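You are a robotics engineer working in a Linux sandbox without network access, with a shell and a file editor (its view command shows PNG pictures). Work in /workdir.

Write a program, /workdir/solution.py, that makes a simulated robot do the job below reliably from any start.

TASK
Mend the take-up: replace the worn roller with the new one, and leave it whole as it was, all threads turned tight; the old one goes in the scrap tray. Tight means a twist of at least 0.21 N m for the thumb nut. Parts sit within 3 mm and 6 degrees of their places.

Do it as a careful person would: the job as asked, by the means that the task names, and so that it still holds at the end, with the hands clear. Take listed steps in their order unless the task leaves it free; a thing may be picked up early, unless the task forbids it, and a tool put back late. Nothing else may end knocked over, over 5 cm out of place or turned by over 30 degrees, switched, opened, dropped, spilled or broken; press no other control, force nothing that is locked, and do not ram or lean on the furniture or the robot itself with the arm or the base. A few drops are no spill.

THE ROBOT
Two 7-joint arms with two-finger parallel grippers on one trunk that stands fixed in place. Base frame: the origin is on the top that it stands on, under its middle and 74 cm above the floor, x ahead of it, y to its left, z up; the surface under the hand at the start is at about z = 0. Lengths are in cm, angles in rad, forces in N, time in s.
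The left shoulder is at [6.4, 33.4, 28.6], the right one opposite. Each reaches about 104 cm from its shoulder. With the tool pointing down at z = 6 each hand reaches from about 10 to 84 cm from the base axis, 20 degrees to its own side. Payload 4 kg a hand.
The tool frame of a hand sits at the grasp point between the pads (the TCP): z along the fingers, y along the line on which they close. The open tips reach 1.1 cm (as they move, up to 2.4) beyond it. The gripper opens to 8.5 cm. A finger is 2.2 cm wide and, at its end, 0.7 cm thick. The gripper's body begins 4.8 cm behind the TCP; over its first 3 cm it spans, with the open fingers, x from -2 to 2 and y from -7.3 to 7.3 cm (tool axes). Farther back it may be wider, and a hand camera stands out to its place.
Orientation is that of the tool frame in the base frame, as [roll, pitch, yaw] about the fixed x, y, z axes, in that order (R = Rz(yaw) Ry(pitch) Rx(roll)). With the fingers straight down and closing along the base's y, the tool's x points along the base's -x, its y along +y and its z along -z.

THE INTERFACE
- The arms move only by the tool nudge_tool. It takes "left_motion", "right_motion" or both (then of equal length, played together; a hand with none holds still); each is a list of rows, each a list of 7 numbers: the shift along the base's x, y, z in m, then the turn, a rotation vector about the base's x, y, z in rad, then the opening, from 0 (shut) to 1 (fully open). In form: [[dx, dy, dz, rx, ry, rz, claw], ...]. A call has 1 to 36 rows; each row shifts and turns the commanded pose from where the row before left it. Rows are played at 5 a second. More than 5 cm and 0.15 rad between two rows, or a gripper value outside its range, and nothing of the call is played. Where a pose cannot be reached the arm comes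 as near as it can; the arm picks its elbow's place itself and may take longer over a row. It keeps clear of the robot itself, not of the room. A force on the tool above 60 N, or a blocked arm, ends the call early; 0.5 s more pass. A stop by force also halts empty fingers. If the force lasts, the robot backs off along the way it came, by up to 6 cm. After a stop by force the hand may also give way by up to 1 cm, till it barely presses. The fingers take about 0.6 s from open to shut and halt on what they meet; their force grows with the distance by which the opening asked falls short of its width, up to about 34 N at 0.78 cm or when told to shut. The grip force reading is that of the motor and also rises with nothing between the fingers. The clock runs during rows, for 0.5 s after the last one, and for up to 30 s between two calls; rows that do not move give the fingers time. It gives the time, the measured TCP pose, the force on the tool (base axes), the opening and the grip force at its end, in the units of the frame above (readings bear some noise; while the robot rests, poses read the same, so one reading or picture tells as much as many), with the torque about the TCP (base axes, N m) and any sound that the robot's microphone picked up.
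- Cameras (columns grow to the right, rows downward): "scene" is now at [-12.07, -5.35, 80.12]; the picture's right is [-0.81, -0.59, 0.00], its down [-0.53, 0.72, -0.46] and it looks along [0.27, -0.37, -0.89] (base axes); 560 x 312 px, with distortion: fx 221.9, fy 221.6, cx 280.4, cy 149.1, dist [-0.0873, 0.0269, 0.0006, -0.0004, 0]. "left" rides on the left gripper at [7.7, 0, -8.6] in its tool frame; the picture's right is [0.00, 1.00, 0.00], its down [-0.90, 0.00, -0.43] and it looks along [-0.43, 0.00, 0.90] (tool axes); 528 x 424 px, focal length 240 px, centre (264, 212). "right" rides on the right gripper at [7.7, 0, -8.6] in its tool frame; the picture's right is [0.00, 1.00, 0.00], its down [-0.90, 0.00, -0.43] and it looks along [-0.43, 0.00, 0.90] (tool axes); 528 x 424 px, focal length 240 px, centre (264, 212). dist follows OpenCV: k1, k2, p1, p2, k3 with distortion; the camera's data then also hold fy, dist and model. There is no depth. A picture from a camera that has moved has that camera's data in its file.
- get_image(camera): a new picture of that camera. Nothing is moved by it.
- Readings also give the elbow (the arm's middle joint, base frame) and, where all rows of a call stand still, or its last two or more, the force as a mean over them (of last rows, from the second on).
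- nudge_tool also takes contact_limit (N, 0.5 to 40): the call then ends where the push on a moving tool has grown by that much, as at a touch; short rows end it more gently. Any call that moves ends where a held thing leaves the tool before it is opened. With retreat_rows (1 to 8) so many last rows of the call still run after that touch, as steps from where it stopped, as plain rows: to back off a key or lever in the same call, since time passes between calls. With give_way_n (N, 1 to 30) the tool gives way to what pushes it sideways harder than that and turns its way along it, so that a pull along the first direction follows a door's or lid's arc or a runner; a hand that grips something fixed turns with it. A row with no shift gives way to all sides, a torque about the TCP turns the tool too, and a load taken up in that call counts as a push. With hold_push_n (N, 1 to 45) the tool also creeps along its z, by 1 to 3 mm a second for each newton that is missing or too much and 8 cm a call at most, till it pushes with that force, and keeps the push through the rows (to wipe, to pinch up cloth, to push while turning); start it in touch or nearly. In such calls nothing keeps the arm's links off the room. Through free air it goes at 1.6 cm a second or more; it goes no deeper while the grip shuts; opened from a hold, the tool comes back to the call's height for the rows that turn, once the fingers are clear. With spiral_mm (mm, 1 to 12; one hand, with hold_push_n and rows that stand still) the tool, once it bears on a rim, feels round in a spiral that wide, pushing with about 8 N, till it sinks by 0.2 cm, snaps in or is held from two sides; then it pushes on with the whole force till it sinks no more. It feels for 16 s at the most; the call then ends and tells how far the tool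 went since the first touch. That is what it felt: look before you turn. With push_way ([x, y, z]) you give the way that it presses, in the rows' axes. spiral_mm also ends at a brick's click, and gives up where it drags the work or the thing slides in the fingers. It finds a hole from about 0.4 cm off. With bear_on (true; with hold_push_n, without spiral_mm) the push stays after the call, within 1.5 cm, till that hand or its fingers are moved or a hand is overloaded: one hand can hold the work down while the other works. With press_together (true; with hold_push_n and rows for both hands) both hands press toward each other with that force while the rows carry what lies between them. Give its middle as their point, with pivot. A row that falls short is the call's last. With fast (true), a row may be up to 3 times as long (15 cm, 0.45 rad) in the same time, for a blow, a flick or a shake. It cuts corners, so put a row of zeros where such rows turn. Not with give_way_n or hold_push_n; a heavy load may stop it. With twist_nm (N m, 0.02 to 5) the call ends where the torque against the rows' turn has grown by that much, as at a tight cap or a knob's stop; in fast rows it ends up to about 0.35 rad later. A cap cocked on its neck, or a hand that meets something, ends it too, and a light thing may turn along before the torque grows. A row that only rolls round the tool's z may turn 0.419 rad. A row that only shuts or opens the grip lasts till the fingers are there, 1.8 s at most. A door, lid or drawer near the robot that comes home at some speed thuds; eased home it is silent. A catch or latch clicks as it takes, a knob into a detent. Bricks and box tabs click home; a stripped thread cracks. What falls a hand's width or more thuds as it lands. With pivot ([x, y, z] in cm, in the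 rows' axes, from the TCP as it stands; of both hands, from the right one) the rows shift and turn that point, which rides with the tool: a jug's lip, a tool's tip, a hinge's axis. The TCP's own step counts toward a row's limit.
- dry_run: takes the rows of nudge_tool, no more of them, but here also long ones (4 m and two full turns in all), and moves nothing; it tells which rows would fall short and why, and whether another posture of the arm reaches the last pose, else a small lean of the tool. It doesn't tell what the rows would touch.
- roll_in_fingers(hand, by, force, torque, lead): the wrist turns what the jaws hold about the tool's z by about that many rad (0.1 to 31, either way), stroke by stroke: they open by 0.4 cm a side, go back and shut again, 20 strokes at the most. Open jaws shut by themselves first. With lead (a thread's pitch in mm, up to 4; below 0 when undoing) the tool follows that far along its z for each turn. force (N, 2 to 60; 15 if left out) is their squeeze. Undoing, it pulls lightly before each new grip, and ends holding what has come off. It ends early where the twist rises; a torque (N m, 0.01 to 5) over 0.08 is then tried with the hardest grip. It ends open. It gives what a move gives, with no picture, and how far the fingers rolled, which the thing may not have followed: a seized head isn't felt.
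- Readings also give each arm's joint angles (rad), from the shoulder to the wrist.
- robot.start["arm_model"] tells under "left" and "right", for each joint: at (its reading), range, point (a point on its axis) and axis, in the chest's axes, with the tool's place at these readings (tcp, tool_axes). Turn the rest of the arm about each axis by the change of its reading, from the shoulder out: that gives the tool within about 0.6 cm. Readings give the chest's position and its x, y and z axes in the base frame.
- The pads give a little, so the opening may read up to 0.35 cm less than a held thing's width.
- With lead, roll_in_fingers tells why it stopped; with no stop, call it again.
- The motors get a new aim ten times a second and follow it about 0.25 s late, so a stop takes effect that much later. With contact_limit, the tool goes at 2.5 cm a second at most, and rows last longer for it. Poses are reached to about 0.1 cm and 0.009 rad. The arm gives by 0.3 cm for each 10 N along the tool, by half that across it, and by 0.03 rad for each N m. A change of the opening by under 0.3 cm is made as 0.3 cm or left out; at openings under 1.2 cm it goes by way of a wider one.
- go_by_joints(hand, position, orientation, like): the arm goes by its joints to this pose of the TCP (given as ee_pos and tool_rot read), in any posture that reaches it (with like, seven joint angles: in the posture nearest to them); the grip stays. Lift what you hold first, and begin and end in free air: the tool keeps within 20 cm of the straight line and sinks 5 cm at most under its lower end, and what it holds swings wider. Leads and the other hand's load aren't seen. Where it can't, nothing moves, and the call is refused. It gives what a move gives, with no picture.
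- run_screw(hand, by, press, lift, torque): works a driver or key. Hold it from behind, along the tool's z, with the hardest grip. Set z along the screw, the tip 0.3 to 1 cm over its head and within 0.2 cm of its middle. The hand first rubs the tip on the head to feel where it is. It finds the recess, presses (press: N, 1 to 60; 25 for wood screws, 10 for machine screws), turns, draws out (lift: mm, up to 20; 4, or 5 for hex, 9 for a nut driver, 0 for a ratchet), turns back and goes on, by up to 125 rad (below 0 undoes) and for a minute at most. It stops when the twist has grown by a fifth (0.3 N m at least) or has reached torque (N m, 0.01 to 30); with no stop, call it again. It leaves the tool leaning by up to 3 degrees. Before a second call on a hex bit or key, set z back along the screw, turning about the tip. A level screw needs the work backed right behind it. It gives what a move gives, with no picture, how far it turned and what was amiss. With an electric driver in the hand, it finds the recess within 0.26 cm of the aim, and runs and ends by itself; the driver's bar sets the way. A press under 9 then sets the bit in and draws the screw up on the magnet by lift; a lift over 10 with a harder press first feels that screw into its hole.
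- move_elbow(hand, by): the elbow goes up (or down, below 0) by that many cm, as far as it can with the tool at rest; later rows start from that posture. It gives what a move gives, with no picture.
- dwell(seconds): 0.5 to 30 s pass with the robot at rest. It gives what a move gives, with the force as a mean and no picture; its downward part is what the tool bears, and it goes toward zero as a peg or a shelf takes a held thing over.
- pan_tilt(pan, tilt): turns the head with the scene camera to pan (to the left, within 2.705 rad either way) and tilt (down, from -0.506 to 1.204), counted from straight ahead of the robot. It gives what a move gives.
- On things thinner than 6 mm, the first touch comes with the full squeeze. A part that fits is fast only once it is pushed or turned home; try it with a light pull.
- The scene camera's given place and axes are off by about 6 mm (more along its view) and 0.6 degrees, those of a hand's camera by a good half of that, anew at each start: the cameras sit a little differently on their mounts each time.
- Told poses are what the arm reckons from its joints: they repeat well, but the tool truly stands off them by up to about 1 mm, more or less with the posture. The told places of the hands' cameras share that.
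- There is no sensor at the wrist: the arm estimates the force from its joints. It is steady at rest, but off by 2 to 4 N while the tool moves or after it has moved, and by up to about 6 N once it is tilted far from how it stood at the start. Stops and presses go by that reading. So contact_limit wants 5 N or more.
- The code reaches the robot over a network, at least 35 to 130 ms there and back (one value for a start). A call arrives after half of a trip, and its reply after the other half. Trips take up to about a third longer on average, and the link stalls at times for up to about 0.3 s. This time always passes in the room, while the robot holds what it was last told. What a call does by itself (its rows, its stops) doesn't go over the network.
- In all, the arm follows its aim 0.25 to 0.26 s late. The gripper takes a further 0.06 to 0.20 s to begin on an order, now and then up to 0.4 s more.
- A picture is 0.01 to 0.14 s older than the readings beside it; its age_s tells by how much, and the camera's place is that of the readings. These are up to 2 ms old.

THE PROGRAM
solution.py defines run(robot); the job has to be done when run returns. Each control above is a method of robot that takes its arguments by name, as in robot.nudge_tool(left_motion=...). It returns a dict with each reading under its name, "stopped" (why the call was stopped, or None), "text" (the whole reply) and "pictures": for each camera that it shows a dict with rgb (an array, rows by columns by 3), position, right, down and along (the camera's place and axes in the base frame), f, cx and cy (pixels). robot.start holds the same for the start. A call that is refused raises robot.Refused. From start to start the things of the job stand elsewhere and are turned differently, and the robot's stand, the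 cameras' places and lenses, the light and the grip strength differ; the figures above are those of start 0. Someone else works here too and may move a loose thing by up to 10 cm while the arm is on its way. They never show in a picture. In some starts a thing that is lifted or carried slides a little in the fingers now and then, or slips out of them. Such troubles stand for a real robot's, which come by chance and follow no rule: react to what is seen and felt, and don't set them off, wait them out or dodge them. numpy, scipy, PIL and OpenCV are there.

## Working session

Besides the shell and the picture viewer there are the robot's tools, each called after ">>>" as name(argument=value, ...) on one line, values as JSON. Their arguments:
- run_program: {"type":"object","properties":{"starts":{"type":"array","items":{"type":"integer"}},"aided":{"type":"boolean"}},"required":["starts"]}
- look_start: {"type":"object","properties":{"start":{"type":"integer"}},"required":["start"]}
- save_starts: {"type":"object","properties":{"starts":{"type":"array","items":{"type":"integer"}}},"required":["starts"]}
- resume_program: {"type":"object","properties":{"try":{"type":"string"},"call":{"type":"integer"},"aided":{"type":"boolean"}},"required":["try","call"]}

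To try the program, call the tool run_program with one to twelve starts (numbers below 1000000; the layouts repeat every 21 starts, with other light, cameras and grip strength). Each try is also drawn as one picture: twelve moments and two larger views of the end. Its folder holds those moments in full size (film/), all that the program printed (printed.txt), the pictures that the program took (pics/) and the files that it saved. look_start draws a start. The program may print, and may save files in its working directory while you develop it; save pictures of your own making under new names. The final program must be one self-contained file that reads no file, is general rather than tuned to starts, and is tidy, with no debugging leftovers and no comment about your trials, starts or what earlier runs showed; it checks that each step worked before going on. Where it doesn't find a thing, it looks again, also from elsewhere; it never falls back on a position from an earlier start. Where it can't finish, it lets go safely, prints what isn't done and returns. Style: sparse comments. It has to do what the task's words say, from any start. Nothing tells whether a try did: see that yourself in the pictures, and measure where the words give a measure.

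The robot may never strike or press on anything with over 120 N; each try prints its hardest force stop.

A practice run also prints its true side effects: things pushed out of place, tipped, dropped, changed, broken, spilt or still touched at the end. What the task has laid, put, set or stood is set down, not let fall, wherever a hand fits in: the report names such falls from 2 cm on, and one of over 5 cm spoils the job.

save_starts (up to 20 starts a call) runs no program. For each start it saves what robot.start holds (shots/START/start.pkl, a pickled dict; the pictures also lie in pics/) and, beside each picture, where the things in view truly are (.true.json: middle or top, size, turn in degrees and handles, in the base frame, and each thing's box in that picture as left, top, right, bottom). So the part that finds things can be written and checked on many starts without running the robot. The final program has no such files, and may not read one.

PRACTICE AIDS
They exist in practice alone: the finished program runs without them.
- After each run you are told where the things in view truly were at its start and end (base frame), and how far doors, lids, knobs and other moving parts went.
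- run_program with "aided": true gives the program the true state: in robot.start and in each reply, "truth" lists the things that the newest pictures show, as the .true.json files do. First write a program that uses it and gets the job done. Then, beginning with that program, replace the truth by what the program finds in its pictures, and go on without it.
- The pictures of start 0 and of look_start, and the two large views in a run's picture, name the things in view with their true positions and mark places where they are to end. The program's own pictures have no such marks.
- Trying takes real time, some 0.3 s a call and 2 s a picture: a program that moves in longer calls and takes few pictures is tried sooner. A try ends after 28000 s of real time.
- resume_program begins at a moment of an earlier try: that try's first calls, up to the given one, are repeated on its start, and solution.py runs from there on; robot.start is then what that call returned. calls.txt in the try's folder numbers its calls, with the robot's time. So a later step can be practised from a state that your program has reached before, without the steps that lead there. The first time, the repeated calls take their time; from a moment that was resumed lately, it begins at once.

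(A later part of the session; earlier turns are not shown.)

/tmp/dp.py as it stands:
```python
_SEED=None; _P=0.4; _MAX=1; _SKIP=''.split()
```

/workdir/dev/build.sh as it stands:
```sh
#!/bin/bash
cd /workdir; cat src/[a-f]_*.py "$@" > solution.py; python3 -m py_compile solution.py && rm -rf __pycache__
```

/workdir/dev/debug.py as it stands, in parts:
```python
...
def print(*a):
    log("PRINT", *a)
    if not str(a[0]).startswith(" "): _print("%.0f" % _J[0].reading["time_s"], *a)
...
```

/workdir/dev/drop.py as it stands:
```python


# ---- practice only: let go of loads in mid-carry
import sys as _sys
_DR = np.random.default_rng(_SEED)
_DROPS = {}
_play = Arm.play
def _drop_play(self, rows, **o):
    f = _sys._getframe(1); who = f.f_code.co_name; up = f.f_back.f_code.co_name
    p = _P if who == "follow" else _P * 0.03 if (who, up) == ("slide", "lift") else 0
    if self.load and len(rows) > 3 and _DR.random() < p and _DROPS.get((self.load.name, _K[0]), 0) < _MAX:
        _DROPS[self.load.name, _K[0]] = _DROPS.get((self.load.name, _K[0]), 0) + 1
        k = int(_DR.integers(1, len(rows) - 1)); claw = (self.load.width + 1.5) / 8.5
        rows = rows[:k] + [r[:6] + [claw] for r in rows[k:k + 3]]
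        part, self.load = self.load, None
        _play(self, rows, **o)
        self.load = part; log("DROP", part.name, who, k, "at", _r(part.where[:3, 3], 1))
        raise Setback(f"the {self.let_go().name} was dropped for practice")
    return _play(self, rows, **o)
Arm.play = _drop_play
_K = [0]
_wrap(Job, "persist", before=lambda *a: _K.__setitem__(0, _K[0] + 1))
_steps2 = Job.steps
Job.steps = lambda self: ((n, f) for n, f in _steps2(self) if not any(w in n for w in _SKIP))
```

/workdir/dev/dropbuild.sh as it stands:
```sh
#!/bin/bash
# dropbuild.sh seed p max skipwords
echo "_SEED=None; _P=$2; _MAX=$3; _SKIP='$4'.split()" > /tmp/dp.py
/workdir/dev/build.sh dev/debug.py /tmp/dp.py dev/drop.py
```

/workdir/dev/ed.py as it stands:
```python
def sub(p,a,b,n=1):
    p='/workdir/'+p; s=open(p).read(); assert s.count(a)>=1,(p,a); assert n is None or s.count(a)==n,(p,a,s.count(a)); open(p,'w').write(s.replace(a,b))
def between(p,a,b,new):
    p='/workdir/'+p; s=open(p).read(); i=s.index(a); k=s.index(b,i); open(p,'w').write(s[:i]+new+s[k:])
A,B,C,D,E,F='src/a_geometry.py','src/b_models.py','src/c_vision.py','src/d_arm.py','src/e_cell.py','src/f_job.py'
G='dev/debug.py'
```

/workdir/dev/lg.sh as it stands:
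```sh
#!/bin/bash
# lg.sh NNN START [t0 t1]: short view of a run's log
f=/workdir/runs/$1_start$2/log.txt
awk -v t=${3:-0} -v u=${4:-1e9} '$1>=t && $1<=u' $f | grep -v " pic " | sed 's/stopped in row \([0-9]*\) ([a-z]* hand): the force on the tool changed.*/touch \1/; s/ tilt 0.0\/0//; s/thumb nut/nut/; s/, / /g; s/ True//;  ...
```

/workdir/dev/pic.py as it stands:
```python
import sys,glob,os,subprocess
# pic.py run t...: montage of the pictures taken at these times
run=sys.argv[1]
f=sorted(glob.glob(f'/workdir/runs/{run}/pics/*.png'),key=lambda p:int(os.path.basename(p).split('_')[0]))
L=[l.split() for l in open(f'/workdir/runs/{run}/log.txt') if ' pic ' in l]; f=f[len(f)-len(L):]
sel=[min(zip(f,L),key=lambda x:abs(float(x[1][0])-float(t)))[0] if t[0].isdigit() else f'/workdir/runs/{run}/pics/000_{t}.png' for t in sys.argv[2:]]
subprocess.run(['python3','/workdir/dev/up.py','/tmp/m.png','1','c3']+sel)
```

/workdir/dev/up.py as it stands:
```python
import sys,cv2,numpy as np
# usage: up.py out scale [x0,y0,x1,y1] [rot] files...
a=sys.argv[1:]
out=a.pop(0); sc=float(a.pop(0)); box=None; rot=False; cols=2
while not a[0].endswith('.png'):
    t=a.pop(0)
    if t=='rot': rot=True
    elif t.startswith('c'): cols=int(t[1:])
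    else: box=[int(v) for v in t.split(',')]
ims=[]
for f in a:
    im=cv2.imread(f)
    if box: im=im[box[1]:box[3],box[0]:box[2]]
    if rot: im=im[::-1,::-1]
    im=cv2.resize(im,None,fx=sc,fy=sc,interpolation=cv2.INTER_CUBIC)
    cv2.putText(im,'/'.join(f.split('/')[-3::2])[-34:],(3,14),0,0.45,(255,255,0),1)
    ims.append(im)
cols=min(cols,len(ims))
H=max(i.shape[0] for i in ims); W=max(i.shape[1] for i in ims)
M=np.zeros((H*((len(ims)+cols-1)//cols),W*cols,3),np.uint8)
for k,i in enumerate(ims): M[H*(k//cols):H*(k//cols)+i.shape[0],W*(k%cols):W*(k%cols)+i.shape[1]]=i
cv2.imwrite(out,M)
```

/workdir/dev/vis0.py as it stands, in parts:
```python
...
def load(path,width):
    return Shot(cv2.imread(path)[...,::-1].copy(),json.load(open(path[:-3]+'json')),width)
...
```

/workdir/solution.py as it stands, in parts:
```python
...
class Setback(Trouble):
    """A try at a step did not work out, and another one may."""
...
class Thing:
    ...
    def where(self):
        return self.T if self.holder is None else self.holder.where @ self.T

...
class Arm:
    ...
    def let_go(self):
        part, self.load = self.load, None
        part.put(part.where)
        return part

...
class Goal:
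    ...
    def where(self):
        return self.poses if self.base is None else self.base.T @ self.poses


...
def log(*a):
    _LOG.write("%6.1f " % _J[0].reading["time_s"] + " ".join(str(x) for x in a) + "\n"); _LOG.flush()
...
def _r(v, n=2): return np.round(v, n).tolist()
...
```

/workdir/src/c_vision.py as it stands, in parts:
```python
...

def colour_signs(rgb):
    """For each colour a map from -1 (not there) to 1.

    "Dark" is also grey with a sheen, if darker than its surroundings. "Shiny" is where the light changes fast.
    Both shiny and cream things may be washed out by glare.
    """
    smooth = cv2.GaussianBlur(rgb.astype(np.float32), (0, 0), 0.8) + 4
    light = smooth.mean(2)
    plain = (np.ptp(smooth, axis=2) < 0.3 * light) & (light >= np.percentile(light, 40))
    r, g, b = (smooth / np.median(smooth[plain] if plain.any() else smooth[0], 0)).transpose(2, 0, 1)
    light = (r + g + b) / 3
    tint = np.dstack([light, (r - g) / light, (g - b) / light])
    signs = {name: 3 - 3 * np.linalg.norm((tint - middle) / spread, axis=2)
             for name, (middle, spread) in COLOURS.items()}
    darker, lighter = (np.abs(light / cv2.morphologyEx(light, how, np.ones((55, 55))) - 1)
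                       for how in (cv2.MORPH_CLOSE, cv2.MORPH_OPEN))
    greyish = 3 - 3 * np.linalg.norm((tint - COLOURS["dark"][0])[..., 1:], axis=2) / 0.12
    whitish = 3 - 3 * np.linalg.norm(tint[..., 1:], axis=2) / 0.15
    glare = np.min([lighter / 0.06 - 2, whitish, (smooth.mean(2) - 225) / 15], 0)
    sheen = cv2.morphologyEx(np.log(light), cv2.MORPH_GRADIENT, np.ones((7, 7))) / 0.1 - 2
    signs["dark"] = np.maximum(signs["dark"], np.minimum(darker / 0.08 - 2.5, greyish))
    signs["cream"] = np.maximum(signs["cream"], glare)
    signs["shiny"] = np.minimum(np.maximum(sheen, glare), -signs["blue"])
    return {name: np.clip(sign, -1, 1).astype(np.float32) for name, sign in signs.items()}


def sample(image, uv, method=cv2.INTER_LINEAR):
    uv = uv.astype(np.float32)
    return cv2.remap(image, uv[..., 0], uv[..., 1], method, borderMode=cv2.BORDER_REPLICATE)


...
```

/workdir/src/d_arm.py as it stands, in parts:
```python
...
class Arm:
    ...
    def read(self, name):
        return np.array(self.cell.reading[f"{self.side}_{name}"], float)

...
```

```bash
cd /workdir && dev/lg.sh 052 468 | grep -E "UNTW|ELBOW|dry|TROUB|leant|PLAN"; dev/dropbuild.sh 0 0.55 1 ""; cat >> solution.py <<'E'
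_dp0 = Arm.play
def _dp1(self, rows, **o):
    global _P
    _P = 0.55 if self.load and "nut" in self.load.name else 0.0
    f = _sys._getframe(1); who = f.f_code.co_name
    if self.load and who == "follow" and len(rows) > 3 and _DR.random() < _P and _DROPS.get((self.load.name, _K[0]), 0) < _MAX:
        _DROPS[self.load.name, _K[0]] = _DROPS.get((self.load.name, _K[0]), 0) + 1
        k = int(_DR.integers(1, len(rows) - 1)); claw = (self.load.width + 1.5) / 8.5
        rows = rows[:k] + [r[:6] + [claw] for r in rows[k:k + 3]]
        part, self.load = self.load, None
        _play(self, rows, **o)
        self.load = part; log("DROP", part.name, who, k, "at", _r(part.where[:3, 3], 1))
        raise Setback(f"the {self.let_go().name} was dropped for practice")
    return _play(self, rows, **o)
Arm.play = _dp1
E
cp solution.py /tmp/nutdrop_solution.py; tail -16 solution.py > dev/nutdrop.py
```

```text
1075.9 PLAN call 475 second nut left tilt 35.0 to [30.0 8.0 1.5] None 2
1083.5 ELBOW left [-4.0 17.0 66.0] [8.0 20.0 69.0] wall 36.3
1086.8 ELBOW left [-6.0 14.0 64.0] [6.0 15.0 67.0] wall 39.6
1128.4 PLAN call 502 second nut left tilt 41.0 to [32.0 -42.0 1.5] None 1
1177.7 PLAN call 526 second nut right tilt 55.0 to [38.0 -46.0 1.1] None 1
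1215.2 ELBOW right [11.0 -56.0 63.0] [19.0 -46.0 66.0] wall 63.8
1229.5 PLAN call 553 second nut right tilt 5.0 to [32.0 -22.0 1.1] None 
1246.7 ELBOW right [29.0 -28.0 63.0] [21.0 -41.0 67.0] wall 38.7
1278.5 PLAN call 578 second nut left tilt 0.0 to [8.6 -12.9 13.3] take-up 
1465.5 PLAN call 668 first nut left tilt 0.0 to [17.1 -25.3 13.3] take-up 
```

>>> run_program(starts=[473,474,476,477,479,480,481,484,485,488,490,492], aided=true)

```text
start 473: the program ran to its end; ended at 1233 s after 580 calls; force stops 0; side effects: none; picture: runs/053_start473/film.png
truly, at the start (base frame, cm): take-up frame middle [15.0, -19.7, 6.5], turned -49.0 degrees; new roller middle [22.7, -42.8, 2.1], turned -26.0 degrees; steel roller middle [15.0, -19.7, 7.9], turned -49.0 degrees; bridge bar middle [15.0, -19.7, 10.7], turned -49.0 degrees; thumb nut middle [10.1, -14.0, 12.4], turned -49.0 degrees; thumb nut middle [19.9, -25.4, 12.4], turned -49.0 degrees; worn roller middle [15.0, -19.7, 3.7], turned -49.0 degrees; scrap tray top [47.2, -39.0, 0.4], turned -45.0 degrees; take-up leaflet middle [45.1, -4.8, 13.3], turned -48.0 degrees; scrap tray middle [47.2, -39.0, 1.4], turned -45.0 degrees
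truly, at the end (base frame, cm): take-up frame middle [15.0, -19.7, 6.5], turned -49.0 degrees; new roller middle [14.9, -19.7, 3.7], turned -49.0 degrees; steel roller middle [14.9, -19.7, 7.9], turned -49.0 degrees; bridge bar middle [15.0, -19.7, 10.7], turned -49.0 degrees; thumb nut middle [10.1, -14.0, 12.4], turned -123.0 degrees; thumb nut middle [19.9, -25.4, 12.4], turned 82.0 degrees; worn roller middle [47.2, -39.0, 2.5], turned -45.0 degrees; scrap tray top [47.2, -39.0, 0.4], turned -45.0 degrees; take-up leaflet middle [45.1, -4.8, 13.3], turned -48.0 degrees
205 Trying again: the first thumb nut was dropped for practice.
353 Trying again: the second thumb nut was dropped for practice.
702 Trying again: the second thumb nut was dropped for practice.
770 Trying again: the second thumb nut did not stay where it was put.
800 Trying again: the second thumb nut is not where it was.
1228 The take-up is mended.

start 474: the program ran to its end; ended at 1301 s after 665 calls; force stops 0; side effects: none; picture: runs/053_start474/film.png
truly, at the start (base frame, cm): take-up frame middle [14.1, -17.8, 6.5], turned -32.0 degrees; new roller middle [21.0, -48.5, 2.1], turned -62.0 degrees; steel roller middle [14.1, -17.8, 7.9], turned -32.0 degrees; bridge bar middle [14.1, -17.8, 10.7], turned -32.0 degrees; thumb nut middle [7.7, -13.9, 12.4], turned -32.0 degrees; thumb nut middle [20.5, -21.8, 12.4], turned -32.0 degrees; worn roller middle [14.1, -17.8, 3.7], turned -32.0 degrees; scrap tray top [47.2, -39.0, 0.4], turned -45.0 degrees; take-up leaflet middle [45.4, -8.4, 13.3], turned -52.0 degrees; scrap tray middle [47.2, -39.0, 1.4], turned -45.0 degrees
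truly, at the end (base frame, cm): take-up frame middle [14.1, -17.9, 6.5], turned -32.0 degrees; steel roller middle [14.1, -17.9, 7.9], turned -31.0 degrees; bridge bar middle [14.0, -17.8, 10.7], turned -31.0 degrees; thumb nut middle [7.7, -14.0, 12.4], turned 165.0 degrees; thumb nut middle [20.5, -21.8, 12.4], turned -54.0 degrees; worn roller middle [47.4, -39.1, 2.5], turned -45.0 degrees; scrap tray top [47.2, -39.0, 0.4], turned -45.0 degrees; take-up leaflet middle [45.4, -8.4, 13.3], turned -52.0 degrees
326 Trying again: the second thumb nut was dropped for practice.
727 Trying again: the second thumb nut was dropped for practice.
1089 Trying again: the first thumb nut was dropped for practice.
1296 The take-up is mended.

start 476: the program ran to its end; ended at 1526 s after 708 calls; force stops 0; side effects: none; picture: runs/053_start476/film.png
truly, at the start (base frame, cm): take-up frame middle [11.6, -16.1, 6.5], turned -13.0 degrees; new roller middle [35.3, -47.3, 2.1], turned -24.0 degrees; steel roller middle [11.6, -16.1, 7.9], turned -13.0 degrees; bridge bar middle [11.6, -16.1, 10.7], turned -13.0 degrees; thumb nut middle [4.3, -14.4, 12.4], turned -13.0 degrees; thumb nut middle [18.9, -17.9, 12.4], turned -13.0 degrees; worn roller middle [11.6, -16.1, 3.7], turned -13.0 degrees; scrap tray top [47.2, -39.0, 0.4], turned -45.0 degrees; take-up leaflet middle [31.9, -6.3, 13.3], turned -45.0 degrees; scrap tray middle [47.2, -39.0, 1.4], turned -45.0 degrees
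truly, at the end (base frame, cm): take-up frame middle [11.6, -16.1, 6.5], turned -14.0 degrees; steel roller middle [11.6, -16.1, 7.9], turned -14.0 degrees; bridge bar middle [11.6, -16.2, 10.7], turned -14.0 degrees; thumb nut middle [4.3, -14.3, 12.4], turned -120.0 degrees; thumb nut middle [18.9, -17.9, 12.4], turned -146.0 degrees; worn roller middle [47.1, -39.0, 2.5], turned 135.0 degrees; scrap tray top [47.2, -39.0, 0.4], turned -45.0 degrees; take-up leaflet middle [31.9, -6.3, 13.3], turned -45.0 degrees
221 Trying again: the first thumb nut was dropped for practice.
373 Trying again: the second thumb nut was dropped for practice.
566 Trying again: the worn roller is not where it was.
833 Trying again: the second thumb nut was dropped for practice.
1175 Trying again: the first thumb nut was dropped for practice.
1521 The take-up is mended.

start 477: the program ran to its end; ended at 1691 s after 806 calls; force stops 0; side effects: none; picture: runs/053_start477/film.png
truly, at the start (base frame, cm): take-up frame middle [11.5, -18.8, 6.5], turned -49.0 degrees; new roller middle [20.9, -50.2, 2.1], turned -65.0 degrees; steel roller middle [11.5, -18.8, 7.9], turned -49.0 degrees; bridge bar middle [11.5, -18.8, 10.7], turned -49.0 degrees; thumb nut middle [6.6, -13.1, 12.4], turned -49.0 degrees; thumb nut middle [16.3, -24.5, 12.4], turned -49.0 degrees; scrap tray top [47.2, -39.0, 0.4], turned -45.0 degrees; take-up leaflet middle [51.1, -14.2, 13.3], turned -50.0 degrees; scrap tray middle [47.2, -39.0, 1.4], turned -45.0 degrees
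truly, at the end (base frame, cm): take-up frame middle [11.5, -18.8, 6.5], turned -49.0 degrees; new roller middle [11.5, -18.8, 3.7], turned -50.0 degrees; steel roller middle [11.5, -18.9, 7.9], turned -49.0 degrees; bridge bar middle [11.5, -18.8, 10.7], turned -49.0 degrees; thumb nut middle [6.6, -13.1, 12.4], turned 10.0 degrees; thumb nut middle [16.4, -24.5, 12.4], turned 21.0 degrees; worn roller middle [47.3, -39.0, 2.5], turned -45.0 degrees; scrap tray top [47.2, -39.0, 0.4], turned -45.0 degrees; take-up leaflet middle [51.1, -14.2, 13.3], turned -50.0 degrees; scrap tray middle [47.2, -39.0, 1.4], turned -45.0 degrees
254 Trying again: the first thumb nut was dropped for practice.
454 Trying again: the second thumb nut was dropped for practice.
878 Trying again: the second thumb nut was dropped for practice.
949 Trying again: the second thumb nut is not where it was.
1391 Trying again: the first thumb nut was dropped for practice.
1686 The take-up is mended.

start 479: the program ran to its end; ended at 5703 s after 1453 calls; force stops 0; side effects: wj knob on the floor; picture: runs/053_start479/film.png
truly, at the start (base frame, cm): take-up frame middle [9.1, -16.8, 6.5], turned -48.0 degrees; new roller middle [20.0, -48.1, 2.1], turned -78.0 degrees; steel roller middle [9.1, -16.8, 7.9], turned -48.0 degrees; bridge bar middle [9.1, -16.8, 10.7], turned -48.0 degrees; thumb nut middle [4.1, -11.2, 12.4], turned -48.0 degrees; thumb nut middle [14.1, -22.4, 12.4], turned -48.0 degrees; scrap tray top [47.2, -39.0, 0.4], turned -45.0 degrees; take-up leaflet middle [47.4, -5.1, 13.3], turned -48.0 degrees; scrap tray middle [47.2, -39.0, 1.4], turned -45.0 degrees
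truly, at the end (base frame, cm): take-up frame middle [9.1, -16.8, 6.5], turned -48.0 degrees; new roller middle [9.1, -16.9, 3.7], turned -48.0 degrees; steel roller middle [9.1, -16.9, 7.9], turned -48.0 degrees; bridge bar middle [9.1, -16.9, 10.7], turned -48.0 degrees; thumb nut middle [30.0, -22.2, 1.1], turned 154.0 degrees; worn roller middle [47.3, -39.0, 2.5], turned -45.0 degrees; scrap tray top [47.2, -39.0, 0.4], turned -45.0 degrees; take-up leaflet middle [47.4, -5.1, 13.3], turned -48.0 degrees; scrap tray middle [47.2, -39.0, 1.4], turned -45.0 degrees
644 Trying again: the new roller is not where it was.
821 Trying again: the second thumb nut was dropped for practice.
1264 Trying again: the left arm cannot get at the second thumb nut.
1730 Trying again: the left arm cannot get at the second thumb nut.
2408 Trying again: the left arm cannot get at the second thumb nut.
2906 Trying again: the left arm cannot get at the second thumb nut.
3304 Trying again: the left arm cannot get at the second thumb nut.
3638 Trying again: the left arm cannot get at the second thumb nut.
3807 Trying again: the left arm cannot get at the second thumb nut.
5689 Stopped: the second thumb nut is nowhere to be seen. Not done: screw the second thumb nut on tight; screw the first thumb nut on tight.

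start 480: the program ran to its end; ended at 987 s after 470 calls; force stops 0; side effects: none; picture: runs/053_start480/film.png
truly, at the start (base frame, cm): take-up frame middle [13.0, -19.5, 6.5], turned -34.0 degrees; new roller middle [25.4, -37.5, 2.1], turned -24.0 degrees; steel roller middle [13.0, -19.5, 7.9], turned -34.0 degrees; bridge bar middle [13.0, -19.5, 10.7], turned -34.0 degrees; thumb nut middle [6.8, -15.3, 12.4], turned -34.0 degrees; thumb nut middle [19.3, -23.7, 12.4], turned -34.0 degrees; scrap tray top [47.2, -39.0, 0.4], turned -45.0 degrees; take-up leaflet middle [51.0, -12.1, 13.3], turned -50.0 degrees; scrap tray middle [47.2, -39.0, 1.4], turned -45.0 degrees
truly, at the end (base frame, cm): take-up frame middle [13.0, -19.5, 6.5], turned -34.0 degrees; new roller middle [13.0, -19.5, 3.7], turned -34.0 degrees; steel roller middle [13.0, -19.5, 7.9], turned -34.0 degrees; bridge bar middle [13.0, -19.5, 10.7], turned -34.0 degrees; thumb nut middle [6.8, -15.3, 12.4], turned -10.0 degrees; thumb nut middle [19.3, -23.7, 12.4], turned 79.0 degrees; worn roller middle [47.3, -38.9, 2.5], turned -45.0 degrees; scrap tray top [47.2, -39.0, 0.4], turned -45.0 degrees; take-up leaflet middle [51.0, -12.1, 13.3], turned -50.0 degrees; scrap tray middle [47.2, -39.0, 1.4], turned -45.0 degrees
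982 The take-up is mended.

start 481: the program ran to its end; ended at 1407 s after 717 calls; force stops 0; side effects: none; picture: runs/053_start481/film.png
truly, at the start (base frame, cm): take-up frame middle [14.5, 13.8, 6.5], turned -75.0 degrees; new roller middle [3.0, -13.9, 2.1], turned -78.0 degrees; steel roller middle [14.5, 13.8, 7.9], turned -75.0 degrees; bridge bar middle [14.5, 13.8, 10.7], turned -75.0 degrees; thumb nut middle [12.5, 21.1, 12.4], turned -75.0 degrees; thumb nut middle [16.4, 6.6, 12.4], turned -75.0 degrees; worn roller middle [14.5, 13.8, 3.7], turned -75.0 degrees; scrap tray top [25.8, -31.0, 0.4], turned -90.0 degrees; take-up leaflet middle [49.3, -1.0, 13.3], turned -87.0 degrees
truly, at the end (base frame, cm): take-up frame middle [14.4, 13.8, 6.5], turned -75.0 degrees; new roller middle [14.4, 13.9, 3.7], turned -75.0 degrees; steel roller middle [14.4, 13.8, 7.9], turned -75.0 degrees; bridge bar middle [14.4, 13.9, 10.7], turned -75.0 degrees; thumb nut middle [12.5, 21.1, 12.4], turned 37.0 degrees; thumb nut middle [16.3, 6.6, 12.4], turned 34.0 degrees; worn roller middle [25.8, -31.0, 2.5], turned 90.0 degrees; scrap tray top [25.8, -31.0, 0.4], turned -90.0 degrees; take-up leaflet middle [49.3, -1.0, 13.3], turned -87.0 degrees; scrap tray middle [25.8, -31.0, 1.4], turned -90.0 degrees
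366 Trying again: the second thumb nut was dropped for practice.
677 Trying again: the second thumb nut was dropped for practice.
818 Trying again: the second thumb nut slipped out of the fingers.
1399 The take-up is mended.

start 484: the program ran to its end; ended at 1269 s after 666 calls; force stops 0; side effects: none; picture: runs/053_start484/film.png
truly, at the start (base frame, cm): take-up frame middle [8.8, -15.3, 6.5], turned -60.0 degrees; new roller middle [32.7, -40.2, 2.1], turned -53.0 degrees; steel roller middle [8.8, -15.3, 7.9], turned -60.0 degrees; bridge bar middle [8.8, -15.3, 10.7], turned -60.0 degrees; thumb nut middle [5.1, -8.7, 12.4], turned -60.0 degrees; thumb nut middle [12.6, -21.8, 12.4], turned -60.0 degrees; worn roller middle [8.8, -15.3, 3.7], turned -60.0 degrees; scrap tray top [47.2, -39.0, 0.4], turned -45.0 degrees; take-up leaflet middle [36.6, -3.3, 13.3], turned -47.0 degrees; scrap tray middle [47.2, -39.0, 1.4], turned -45.0 degrees
truly, at the end (base frame, cm): take-up frame middle [8.9, -15.2, 6.5], turned -61.0 degrees; new roller middle [8.9, -15.3, 3.7], turned -61.0 degrees; steel roller middle [8.9, -15.3, 7.9], turned -61.0 degrees; bridge bar middle [8.9, -15.3, 10.7], turned -61.0 degrees; thumb nut middle [5.2, -8.7, 12.4], turned -75.0 degrees; thumb nut middle [12.6, -21.8, 12.4], turned -126.0 degrees; worn roller middle [47.2, -39.0, 2.5], turned -45.0 degrees; scrap tray top [47.2, -39.0, 0.4], turned -45.0 degrees; take-up leaflet middle [36.6, -3.3, 13.3], turned -47.0 degrees; scrap tray middle [47.2, -39.0, 1.4], turned -45.0 degrees
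608 Trying again: the steel roller is not where it was.
894 Trying again: the first thumb nut was dropped for practice.
961 Trying again: the first thumb nut is not where it was.
1263 The take-up is mended.

start 485: the program ran to its end; ended at 235 s after 106 calls; force stops 0; side effects: none; picture: runs/053_start485/film.png
truly, at the start (base frame, cm): take-up frame middle [14.4, -8.2, 6.5], turned -74.0 degrees; new roller middle [2.3, -46.4, 2.1], turned -102.0 degrees; steel roller middle [14.4, -8.2, 7.9], turned -74.0 degrees; bridge bar middle [14.4, -8.2, 10.7], turned -74.0 degrees; thumb nut middle [12.3, -1.0, 12.4], turned -74.0 degrees; thumb nut middle [16.5, -15.4, 12.4], turned -74.0 degrees; worn roller middle [14.4, -8.2, 3.7], turned -74.0 degrees; scrap tray top [25.8, -51.0, 0.4], turned -90.0 degrees; take-up leaflet middle [49.6, -18.9, 13.3], turned -84.0 degrees; scrap tray middle [25.8, -51.0, 1.4], turned -90.0 degrees
truly, at the end (base frame, cm): take-up frame middle [14.4, -8.2, 6.5], turned -74.0 degrees; steel roller middle [14.4, -8.2, 7.9], turned -74.0 degrees; bridge bar middle [14.4, -8.2, 10.7], turned -74.0 degrees; thumb nut middle [12.3, -1.0, 12.4], turned -74.0 degrees; worn roller middle [14.4, -8.2, 3.7], turned -74.0 degrees; scrap tray top [25.8, -51.0, 0.4], turned -90.0 degrees; take-up leaflet middle [49.6, -18.9, 13.3], turned -84.0 degrees; scrap tray middle [25.8, -51.0, 1.4], turned -90.0 degrees
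229 Stopped: the take-up is nowhere to be seen. Not done: find the things; take a close look at them; take off the first thumb nut; take off the second thumb nut; take out the bridge bar; take out the steel roller; put the worn roller in the scrap tray; put in the new roller; put in the steel roller; put in the bridge bar; screw the second thumb nut on tight; screw the first thumb nut on tight.

start 488: the program ran to its end; ended at 1802 s after 874 calls; force stops 0; side effects: none; picture: runs/053_start488/film.png
truly, at the start (base frame, cm): take-up frame middle [14.5, -19.7, 6.5], turned -65.0 degrees; new roller middle [31.3, -46.5, 2.1], turned -20.0 degrees; steel roller middle [14.5, -19.7, 7.9], turned -65.0 degrees; bridge bar middle [14.5, -19.7, 10.7], turned -65.0 degrees; thumb nut middle [11.4, -12.9, 12.4], turned -65.0 degrees; thumb nut middle [17.6, -26.5, 12.4], turned -65.0 degrees; worn roller middle [14.5, -19.7, 3.7], turned -65.0 degrees; scrap tray top [47.2, -39.0, 0.4], turned -45.0 degrees; take-up leaflet middle [48.0, -5.5, 13.3], turned -39.0 degrees; scrap tray middle [47.2, -39.0, 1.4], turned -45.0 degrees
truly, at the end (base frame, cm): take-up frame middle [14.5, -19.7, 6.5], turned -65.0 degrees; new roller middle [14.5, -19.7, 3.7], turned -65.0 degrees; steel roller middle [14.5, -19.7, 7.9], turned -65.0 degrees; bridge bar middle [14.5, -19.7, 10.7], turned -66.0 degrees; thumb nut middle [11.4, -12.9, 12.4], turned -19.0 degrees; thumb nut middle [17.6, -26.6, 12.4], turned 63.0 degrees; worn roller middle [47.2, -39.1, 2.5], turned -45.0 degrees; scrap tray top [47.2, -39.0, 0.4], turned -45.0 degrees; take-up leaflet middle [48.0, -5.5, 13.3], turned -39.0 degrees
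249 Trying again: the first thumb nut was dropped for practice.
459 Trying again: the second thumb nut was dropped for practice.
882 Trying again: the second thumb nut was dropped for practice.
1251 Trying again: the first thumb nut was dropped for practice.
1796 The take-up is mended.

start 490: the program ran to its end; ended at 1174 s after 610 calls; force stops 0; side effects: none; picture: runs/053_start490/film.png
truly, at the start (base frame, cm): take-up frame middle [10.0, -15.5, 6.5], turned -65.0 degrees; new roller middle [18.4, -47.8, 2.1], turned -27.0 degrees; steel roller middle [10.0, -15.5, 7.9], turned -65.0 degrees; bridge bar middle [10.0, -15.5, 10.7], turned -65.0 degrees; thumb nut middle [6.8, -8.7, 12.4], turned -65.0 degrees; thumb nut middle [13.2, -22.3, 12.4], turned -65.0 degrees; worn roller middle [10.0, -15.5, 3.7], turned -65.0 degrees; scrap tray top [47.2, -39.0, 0.4], turned -45.0 degrees; take-up leaflet middle [44.4, -4.1, 13.3], turned -38.0 degrees; scrap tray middle [47.2, -39.0, 1.4], turned -45.0 degrees
truly, at the end (base frame, cm): take-up frame middle [10.0, -15.5, 6.5], turned -66.0 degrees; new roller middle [9.9, -15.5, 3.7], turned -66.0 degrees; steel roller middle [10.0, -15.5, 7.9], turned -66.0 degrees; bridge bar middle [10.0, -15.5, 10.7], turned -66.0 degrees; thumb nut middle [6.9, -8.6, 12.4], turned 136.0 degrees; thumb nut middle [13.0, -22.3, 12.4], turned 3.0 degrees; worn roller middle [47.4, -39.0, 2.5], turned -45.0 degrees; scrap tray top [47.2, -39.0, 0.4], turned -45.0 degrees; take-up leaflet middle [44.4, -4.1, 13.3], turned -38.0 degrees; scrap tray middle [47.2, -39.0, 1.4], turned -45.0 degrees
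703 Trying again: the second thumb nut was dropped for practice.
1168 The take-up is mended.

start 492: the program ran to its end; ended at 1338 s after 662 calls; force stops 0; side effects: none; picture: runs/053_start492/film.png
truly, at the start (base frame, cm): take-up frame middle [14.8, -18.3, 6.5], turned -35.0 degrees; new roller middle [29.5, -49.3, 2.1], turned -33.0 degrees; steel roller middle [14.8, -18.3, 7.9], turned -35.0 degrees; bridge bar middle [14.8, -18.3, 10.7], turned -35.0 degrees; thumb nut middle [8.7, -14.0, 12.4], turned -35.0 degrees; thumb nut middle [20.9, -22.7, 12.4], turned -35.0 degrees; scrap tray top [47.2, -39.0, 0.4], turned -45.0 degrees; scrap tray middle [47.2, -39.0, 1.4], turned -45.0 degrees; take-up leaflet middle [43.3, -7.5, 13.3], turned -38.0 degrees
truly, at the end (base frame, cm): take-up frame middle [14.8, -18.3, 6.5], turned -35.0 degrees; new roller middle [14.8, -18.3, 3.7], turned -36.0 degrees; steel roller middle [14.8, -18.4, 7.9], turned -36.0 degrees; bridge bar middle [14.9, -18.4, 10.7], turned -36.0 degrees; thumb nut middle [8.7, -14.0, 12.4], turned 9.0 degrees; thumb nut middle [20.9, -22.7, 12.4], turned 164.0 degrees; worn roller middle [47.4, -39.1, 2.5], turned -45.0 degrees; scrap tray top [47.2, -39.0, 0.4], turned -45.0 degrees; take-up leaflet middle [43.3, -7.4, 13.3], turned -38.0 degrees
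532 Trying again: the new roller is not where it was.
722 Trying again: the bridge bar slipped out of the fingers.
798 Trying again: the second thumb nut was dropped for practice.
1333 The take-up is mended.
```

```bash
cd /workdir; dev/lg.sh 053 485 | head -40; python3 dev/pic.py 053_start485 scene left right 10 30 60 >/dev/null 2>&1
```

```text
   0.0 STEP 0 find the things call 0
   0.0  spot leaflet L0.92 at [49.1 -18.8 -0.0] err [-0.46 0.09 -0.0] yaw 0.3  
   0.0  spot take-up False L0.00   
 229.0 TROUBLE call 102 the take-up is nowhere to be seen
 229.0 PRINT Stopped: the take-up is nowhere to be seen. Not done: find the things; take a close look at them; take off the first nut; take off the second thumb nut; take out the bridge bar;
```

View /tmp/m.png

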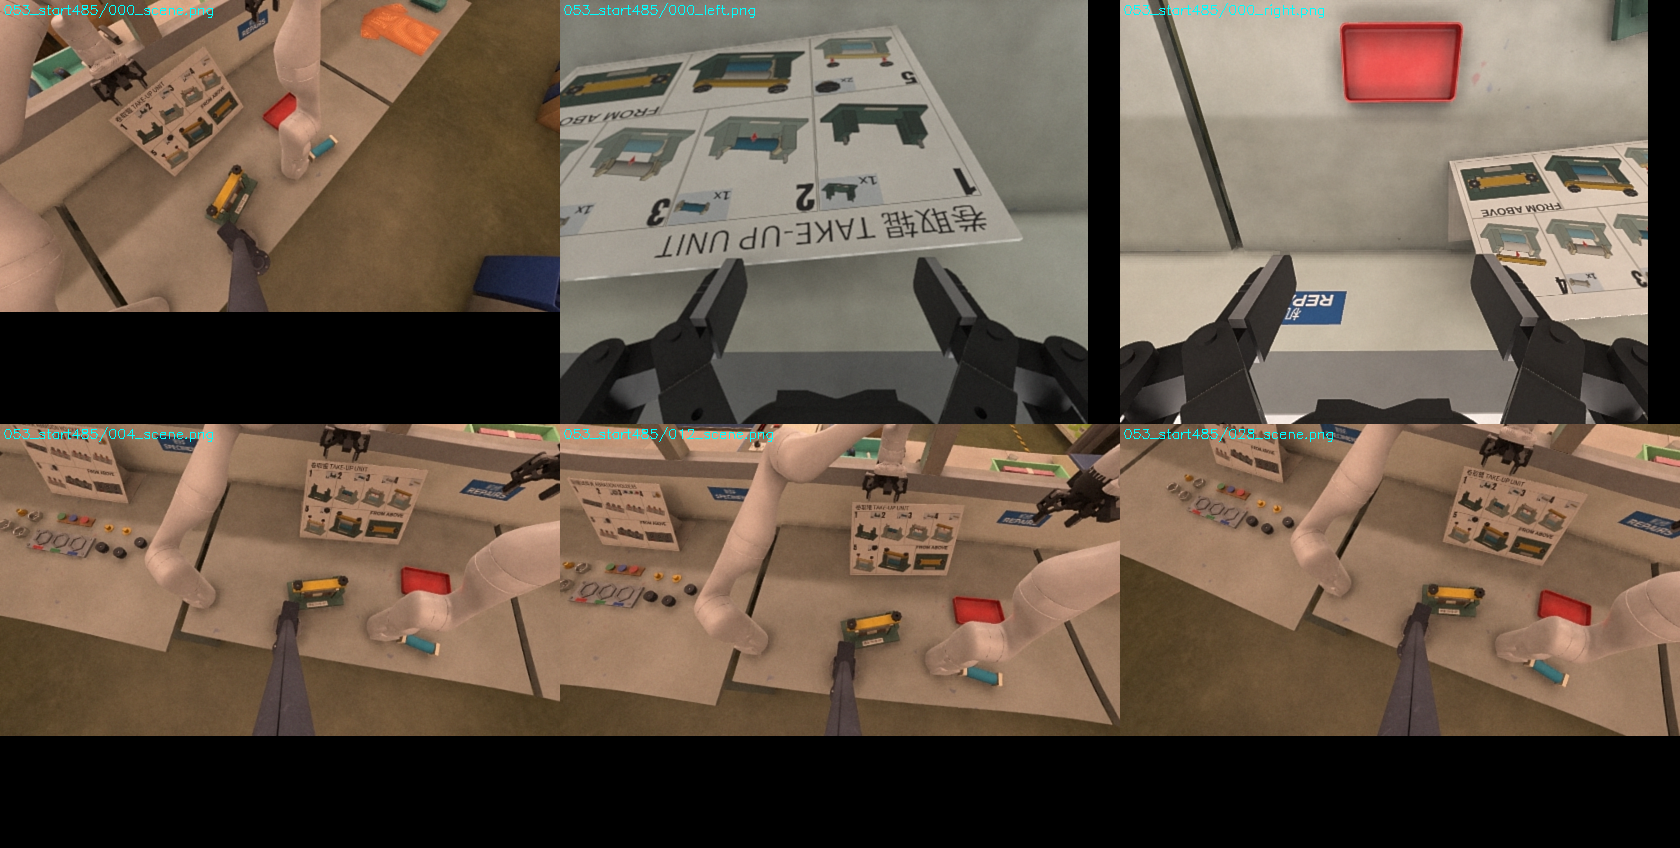

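```bash
cd /workdir && ls shots | wc -l; ls shots | sort -n | tr '\n' ' '; echo; cat dev/t_start.py dev/par.sh; python3 - <<'E'
import cv2,numpy as np,glob
def wb(rgb):
    s=cv2.GaussianBlur(rgb.astype(np.float32),(0,0),0.8)+4; l=s.mean(2)
    plain=(np.ptp(s,axis=2)<0.3*l)&(l>=np.percentile(l,40))
    return plain.mean(),np.median(s[plain],0),np.median(s[l>=np.percentile(l,40)],0)
for f in ['runs/053_start485/pics/000_scene.png','runs/053_start485/pics/004_scene.png']: print(wb(cv2.imread(f)[...,::-1]))
R=[]
for f in glob.glob('runs/*/pics/000_*.png')+glob.glob('shots/*/pics/000_*.png'):
    p,a,b=wb(cv2.imread(f)[...,::-1]); R.append((np.ptp(b)/b.mean(),p,f,a.round(),b.round()))
R.sort(key=lambda r:-r[0]); seen=set()
for r in R:
    k=r[2].split('/')[1].split('start')[-1]+r[2][-9:]
    if k in seen: continue
    seen.add(k)
    if len(seen)<14: print(round(r[0],2),round(r[1],2),*r[2:])
print(len(seen))
E
```

```text
61
0 1 2 3 4 5 6 7 8 9 10 11 12 13 14 15 16 17 18 19 20 200 201 202 203 204 205 206 207 208 209 210 211 212 213 214 215 216 217 218 219 229 233 239 250 254 260 271 275 281 292 296 302 313 317 323 334 338 344 359 365 
exec(open('/workdir/dev/offline.py').read())
things=[Thing('take-up leaflet',leaflet_shape(),period=2*np.pi),Thing('take-up frame',whole_shape()),Thing('scrap tray',tray_shape()),Thing('new roller',roller_shape('blue'))]
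for st in map(int,sys.argv[2:]):
    shots=start_shots(st); t=truth(st); line=f'{st:2d}'
    for i,th in enumerate(things):
        if str(i) not in sys.argv[1]: continue
        scr=[(o.shape,t[o.name]) for o in things[:i]]; res=[]
        for cam in('scene','left','right'):
            s=shots[cam]
            for sc,T in s.candidates(th,scr,np.array([25,-10]),55,3):
                T2=refine(th.shape,T,[s],scr,(1,1,.3,.01,.01,.1))[0]
                res.append((s.likeness(th.shape,T2,scr),sc,gap(T2,t[th.name]),np.degrees(wrap(heading(T2)-heading(t[th.name]),th.period)),cam[0]))
        key=lambda r:r[0]*r[1]
        good=[r for r in res if r[2]<2.5 and abs(r[3])<6]; bad=[r for r in res if r not in good]
        line+=' |'+(' %.2f %.2f %.1f %2.0f%s'%max(good,key=key) if good else ' -'+' '*16)+(' B%.2f %.2f %2.0f'%max(bad,key=key)[:3] if bad and key(max(bad,key=key))>0.1 else ' '*14)
    print(line)
#!/bin/bash
# par.sh script args...: the args split over two processes
export OMP_NUM_THREADS=1 OPENBLAS_NUM_THREADS=1; s=$1; shift; a=(); b=(); i=0
for x in "$@"; do if (( i++ % 2 )); then b+=($x); else a+=($x); fi; done
python3 $s "${a[@]}" > /tmp/pa.txt 2>&1 & python3 $s "${b[@]}" > /tmp/pb.txt 2>&1; wait; cat /tmp/pa.txt /tmp/pb.txt | sort -s -n -k1,1
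(np.float64(0.005815018315018315), array([111.85402, 119.17204, 101.85219], dtype=float32), array([152.35886 , 119.93303 ,  95.441986], dtype=float32))
(np.float64(0.002667124542124542), array([115.46796 , 105.390755,  99.46294 ], dtype=float32), array([159.92279, 127.1342 , 101.89589], dtype=float32))
0.46 0.01 runs/053_start485/pics/000_scene.png [112. 119. 102.] [152. 120.  95.]
0.36 0.03 shots/275/pics/000_scene.png [236. 208. 182.] [193. 165. 135.]
0.31 0.2 runs/028_start14/pics/000_right.png [192. 168. 143.] [170. 148. 124.]
0.31 0.32 shots/200/pics/000_scene.png [237. 210. 181.] [211. 184. 154.]
0.31 0.41 runs/014_start13/pics/000_left.png [174. 160. 131.] [170. 153. 125.]
0.31 0.29 runs/046_start359/pics/000_scene.png [186. 168. 139.] [181. 162. 132.]
0.29 0.52 shots/200/pics/000_left.png [202. 180. 154.] [201. 175. 149.]
0.29 0.51 runs/032_start30/pics/000_left.png [207. 189. 156.] [206. 187. 153.]
0.29 0.46 runs/046_start128/pics/000_scene.png [186. 166. 142.] [185. 163. 138.]
0.29 0.27 shots/210/pics/000_left.png [186. 171. 142.] [185. 169. 138.]
0.28 0.55 runs/048_start437/pics/000_left.png [221. 199. 170.] [221. 195. 166.]
0.28 0.56 runs/044_start123/pics/000_left.png [171. 156. 130.] [172. 155. 129.]
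0.27 0.57 runs/014_start10/pics/000_left.png [123. 113.  95.] [123. 112.  94.]
504
```

```bash
cd /workdir && export OMP_NUM_THREADS=1 && python3 - <<'E'
exec(open('/workdir/dev/ed.py').read())
sub(C,'''def colour_signs(rgb):''','''def white_point(image):
    """The middling colour of the brighter, greyer pixels, narrowed down step by step."""
    pixels = image[::3, ::3].reshape(-1, 3)
    pixels, white = pixels[pixels.mean(1) >= np.percentile(pixels.mean(1), 40)], np.ones(3)
    for leeway in (0.65, 0.3, 0.25):
        plain = np.ptp(pixels / white, axis=1) < leeway * (pixels / white).mean(1)
        white = np.median(pixels[plain], 0) if plain.any() else white
    return white


def colour_signs(rgb):''')
sub(C,'''    light = smooth.mean(2)
    plain = (np.ptp(smooth, axis=2) < 0.3 * light) & (light >= np.percentile(light, 40))
    r, g, b = (smooth / np.median(smooth[plain] if plain.any() else smooth[0], 0)).transpose(2, 0, 1)
''','''    r, g, b = (smooth / white_point(smooth)).transpose(2, 0, 1)
''')
E
cat > /tmp/t_wb.py <<'E'
exec(open('/workdir/dev/offline.py').read())
import random; random.seed(0)
F=glob.glob('/workdir/runs/0[345]*/pics/*.png'); F=random.sample(F,2500)+glob.glob('/workdir/shots/*/pics/000_*.png')
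R=[]
for f in F:
    s=cv2.GaussianBlur(cv2.imread(f)[...,::-1].astype(np.float32),(0,0),0.8)+4; l=s.mean(2)
    plain=(np.ptp(s,axis=2)<0.3*l)&(l>=np.percentile(l,40)); a=np.median(s[plain],0); b=white_point(s)
    w=white_point(s*np.float32([1.15,1,0.85]))/[1.15,1,0.85]; c=white_point(s*np.float32([0.85,1,1.15]))/[0.85,1,1.15]
    R.append((np.ptp(a/b),abs((a/b).mean()-1),max(np.ptp(w/b),np.ptp(c/b)),f[9:],a.round(),b.round()))
for k in range(3): print(np.percentile([r[k] for r in R],[50,90,99,99.9,100]).round(3))
for r in sorted(R,key=lambda r:-r[0])[:10]: print(np.round(r[:3],2),*r[3:])
print(white_point(cv2.imread('/workdir/runs/053_start485/pics/000_scene.png')[...,::-1].astype(np.float32)).dtype)
E
python3 /tmp/t_wb.py; cat dev/t_spot.py
```

```text
[0.001 0.002 0.011 0.306 0.455]
[0.001 0.006 0.036 0.186 0.276]
[0.    0.001 0.002 0.325 0.486]
[0.46 0.25 0.49] runs/053_start485/pics/101_scene.png [84. 82. 97.] [152. 120.  96.]
[0.41 0.25 0.38] runs/053_start485/pics/089_scene.png [87. 83. 95.] [151. 120.  96.]
[0.31 0.04 0.33] runs/053_start485/pics/064_scene.png [115. 123. 102.] [150. 119.  95.]
[0.31 0.06 0.32] runs/053_start485/pics/104_scene.png [114. 119. 101.] [151. 119.  95.]
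[0.3  0.03 0.  ] runs/053_start485/pics/092_scene.png [124. 126. 108.] [155. 123.  99.]
[0.28 0.09 0.  ] runs/053_start485/pics/068_scene.png [112. 112.  98.] [150. 119.  95.]
[0.26 0.16 0.  ] runs/053_start485/pics/028_scene.png [113. 104.  99.] [158. 125. 100.]
[0.12 0.28 0.  ] shots/275/pics/000_scene.png [236. 208. 182.] [193. 165. 135.]
[0.04 0.14 0.  ] shots/200/pics/000_scene.png [237. 210. 181.] [211. 186. 156.]
[0.03 0.05 0.  ] runs/038_start118/pics/161_left.png [139. 133. 120.] [134. 128. 113.]
float32
exec(open('/workdir/dev/offline.py').read())
import re
def cases(run):
    f=sorted(glob.glob(f'/workdir/runs/{run}/pics/*.png'),key=lambda p:int(os.path.basename(p).split('_')[0]))
    lines=open(f'/workdir/runs/{run}/log.txt').read().split('\n'); L=[i for i,l in enumerate(lines) if ' pic ' in l]; f=f[len(f)-len(L):]
    TR=[json.loads(l) for l in open(f'/workdir/runs/{run}/truth.jsonl')]
    for i,l in enumerate(lines):
        m=re.search(r'TROUBLE call (\d+) the (.*) (was dropped|slipped)',l)
        if not m: continue
        end=next((k for k in range(i+1,len(lines)) if 'PLAN' in lines[k] or 'TROUBLE' in lines[k] or 'STEP' in lines[k] or 'NUT' in lines[k] or 'PUSH' in lines[k]),len(lines))
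        yield m[1],m[2],[(lines[k].split()[0],p,t) for k,p,t in zip(L,f,TR) if i<k<end]
def shot_of(j,p,t):
    side='right' in p; s=hand_shot(p,t['widths'][side],j.arms[side].camera_fix)
    s.robot=cv2.erode(s.depths(j.fixtures),np.ones((3,3))); return s
def votes(self,j,part,T):
    shape=part.shape; layers = self.layers(shape, T); seen = self.shows(self.grid, layers.min(0), self.depths(j.screens(part)))
    v=[self.signs[c][v, u] for c, (u, v) in zip(shape.colours[layers.argmin(0)[seen]], self.grid[seen]) if c]
    return '%.2f/%.2f'%(np.mean(v or [0]),len(self.edges(shape,T,j.screens(part))[0])/len(shape.rows))
if __name__=='__main__':
  for run in sys.argv[1:]:
    for call,name,pp in cases(run):
        for tm,p,t in pp:
            if 'scene' in p: continue
            j=load_job(f'/workdir/runs/{run}/trouble{call}.pkl'); part=next(x for x in j.parts if x.name==name); around=part.where[:3,3]
            tr=[o for o in t['truth'] if 'centre' in o and o['name'] in name and min([np.linalg.norm(x.where[:3,3]-o['centre']) for x in j.nuts if x is not part])>1]
            s=shot_of(j,p,t); t0=time.time(); r=j.traces(part,s,around,30) if not os.environ.get('NEAR') or not tr else j.traces(part,s,np.array(tr[0]['centre'])+(1,1,0),6); c=np.array(tr[0]['centre']) if tr else np.zeros(3)
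            good=[x for x in r if np.linalg.norm(x[1][:3,3]-c)<2]; bad=[x for x in r if np.linalg.norm(x[1][:3,3]-c)>=3]
            f=lambda x:'%.2f %s %.0f'%(x[0],np.round(x[1][:3,3]-c,1),np.degrees(np.arccos(np.clip(x[1][2,2],-1,1))))
            print(run,tm,name[:6],c,tr and tr[0].get('tilt'),'| ok',[f(x) for x in good[:1]+[g for g in good if abs(g[1][2,2]-good[0][1][2,2])>0.3][:1]],'| false',['%.2f %s'%(x[0],x[1][:3,3].round()) for x in bad[:1]],'v',[votes(s,j,part,x[1]) for x in good[:1]+bad[:1]],flush=True)
```

>>> save_starts(starts=[485,1000,1001,1002,1003,1004,1005,1006,1007,1008,1009,1010,1011,1012,1013,1014,1015,1016,1017,1018])

```text
shots/485: start.pkl, pics/000_scene.true.json, pics/000_right.true.json, pics/000_left.true.json
shots/1000: start.pkl, pics/000_scene.true.json, pics/000_right.true.json, pics/000_left.true.json
shots/1001: start.pkl, pics/000_scene.true.json, pics/000_right.true.json, pics/000_left.true.json
shots/1002: start.pkl, pics/000_scene.true.json, pics/000_right.true.json, pics/000_left.true.json
shots/1003: start.pkl, pics/000_scene.true.json, pics/000_right.true.json, pics/000_left.true.json
shots/1004: start.pkl, pics/000_scene.true.json, pics/000_right.true.json, pics/000_left.true.json
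shots/1005: start.pkl, pics/000_scene.true.json, pics/000_right.true.json, pics/000_left.true.json
shots/1006: start.pkl, pics/000_scene.true.json, pics/000_right.true.json, pics/000_left.true.json
shots/1007: start.pkl, pics/000_scene.true.json, pics/000_right.true.json, pics/000_left.true.json
shots/1008: start.pkl, pics/000_scene.true.json, pics/000_right.true.json, pics/000_left.true.json
shots/1009: start.pkl, pics/000_scene.true.json, pics/000_right.true.json, pics/000_left.true.json
shots/1010: start.pkl, pics/000_scene.true.json, pics/000_right.true.json, pics/000_left.true.json
shots/1011: start.pkl, pics/000_scene.true.json, pics/000_right.true.json, pics/000_left.true.json
shots/1012: start.pkl, pics/000_scene.true.json, pics/000_right.true.json, pics/000_left.true.json
shots/1013: start.pkl, pics/000_scene.true.json, pics/000_right.true.json, pics/000_left.true.json
shots/1014: start.pkl, pics/000_scene.true.json, pics/000_right.true.json, pics/000_left.true.json
shots/1015: start.pkl, pics/000_scene.true.json, pics/000_right.true.json, pics/000_left.true.json
shots/1016: start.pkl, pics/000_scene.true.json, pics/000_right.true.json, pics/000_left.true.json
shots/1017: start.pkl, pics/000_scene.true.json, pics/000_right.true.json, pics/000_left.true.json
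shots/1018: start.pkl, pics/000_scene.true.json, pics/000_right.true.json, pics/000_left.true.json
```

>>> save_starts(starts=[1019,1020,1021,1022,1023,1024,1025,1026,1027,1028,1029,1030,1031,1032,1033,1034,1035,1036,1037,1038])

```text
shots/1019: start.pkl, pics/000_scene.true.json, pics/000_right.true.json, pics/000_left.true.json
shots/1020: start.pkl, pics/000_scene.true.json, pics/000_right.true.json, pics/000_left.true.json
shots/1021: start.pkl, pics/000_scene.true.json, pics/000_right.true.json, pics/000_left.true.json
shots/1022: start.pkl, pics/000_scene.true.json, pics/000_right.true.json, pics/000_left.true.json
shots/1023: start.pkl, pics/000_scene.true.json, pics/000_right.true.json, pics/000_left.true.json
shots/1024: start.pkl, pics/000_scene.true.json, pics/000_right.true.json, pics/000_left.true.json
shots/1025: start.pkl, pics/000_scene.true.json, pics/000_right.true.json, pics/000_left.true.json
shots/1026: start.pkl, pics/000_scene.true.json, pics/000_right.true.json, pics/000_left.true.json
shots/1027: start.pkl, pics/000_scene.true.json, pics/000_right.true.json, pics/000_left.true.json
shots/1028: start.pkl, pics/000_scene.true.json, pics/000_right.true.json, pics/000_left.true.json
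shots/1029: start.pkl, pics/000_scene.true.json, pics/000_right.true.json, pics/000_left.true.json
shots/1030: start.pkl, pics/000_scene.true.json, pics/000_right.true.json, pics/000_left.true.json
shots/1031: start.pkl, pics/000_scene.true.json, pics/000_right.true.json, pics/000_left.true.json
shots/1032: start.pkl, pics/000_scene.true.json, pics/000_right.true.json, pics/000_left.true.json
shots/1033: start.pkl, pics/000_scene.true.json, pics/000_right.true.json, pics/000_left.true.json
shots/1034: start.pkl, pics/000_scene.true.json, pics/000_right.true.json, pics/000_left.true.json
shots/1035: start.pkl, pics/000_scene.true.json, pics/000_right.true.json, pics/000_left.true.json
shots/1036: start.pkl, pics/000_scene.true.json, pics/000_right.true.json, pics/000_left.true.json
shots/1037: start.pkl, pics/000_scene.true.json, pics/000_right.true.json, pics/000_left.true.json
shots/1038: start.pkl, pics/000_scene.true.json, pics/000_right.true.json, pics/000_left.true.json
```

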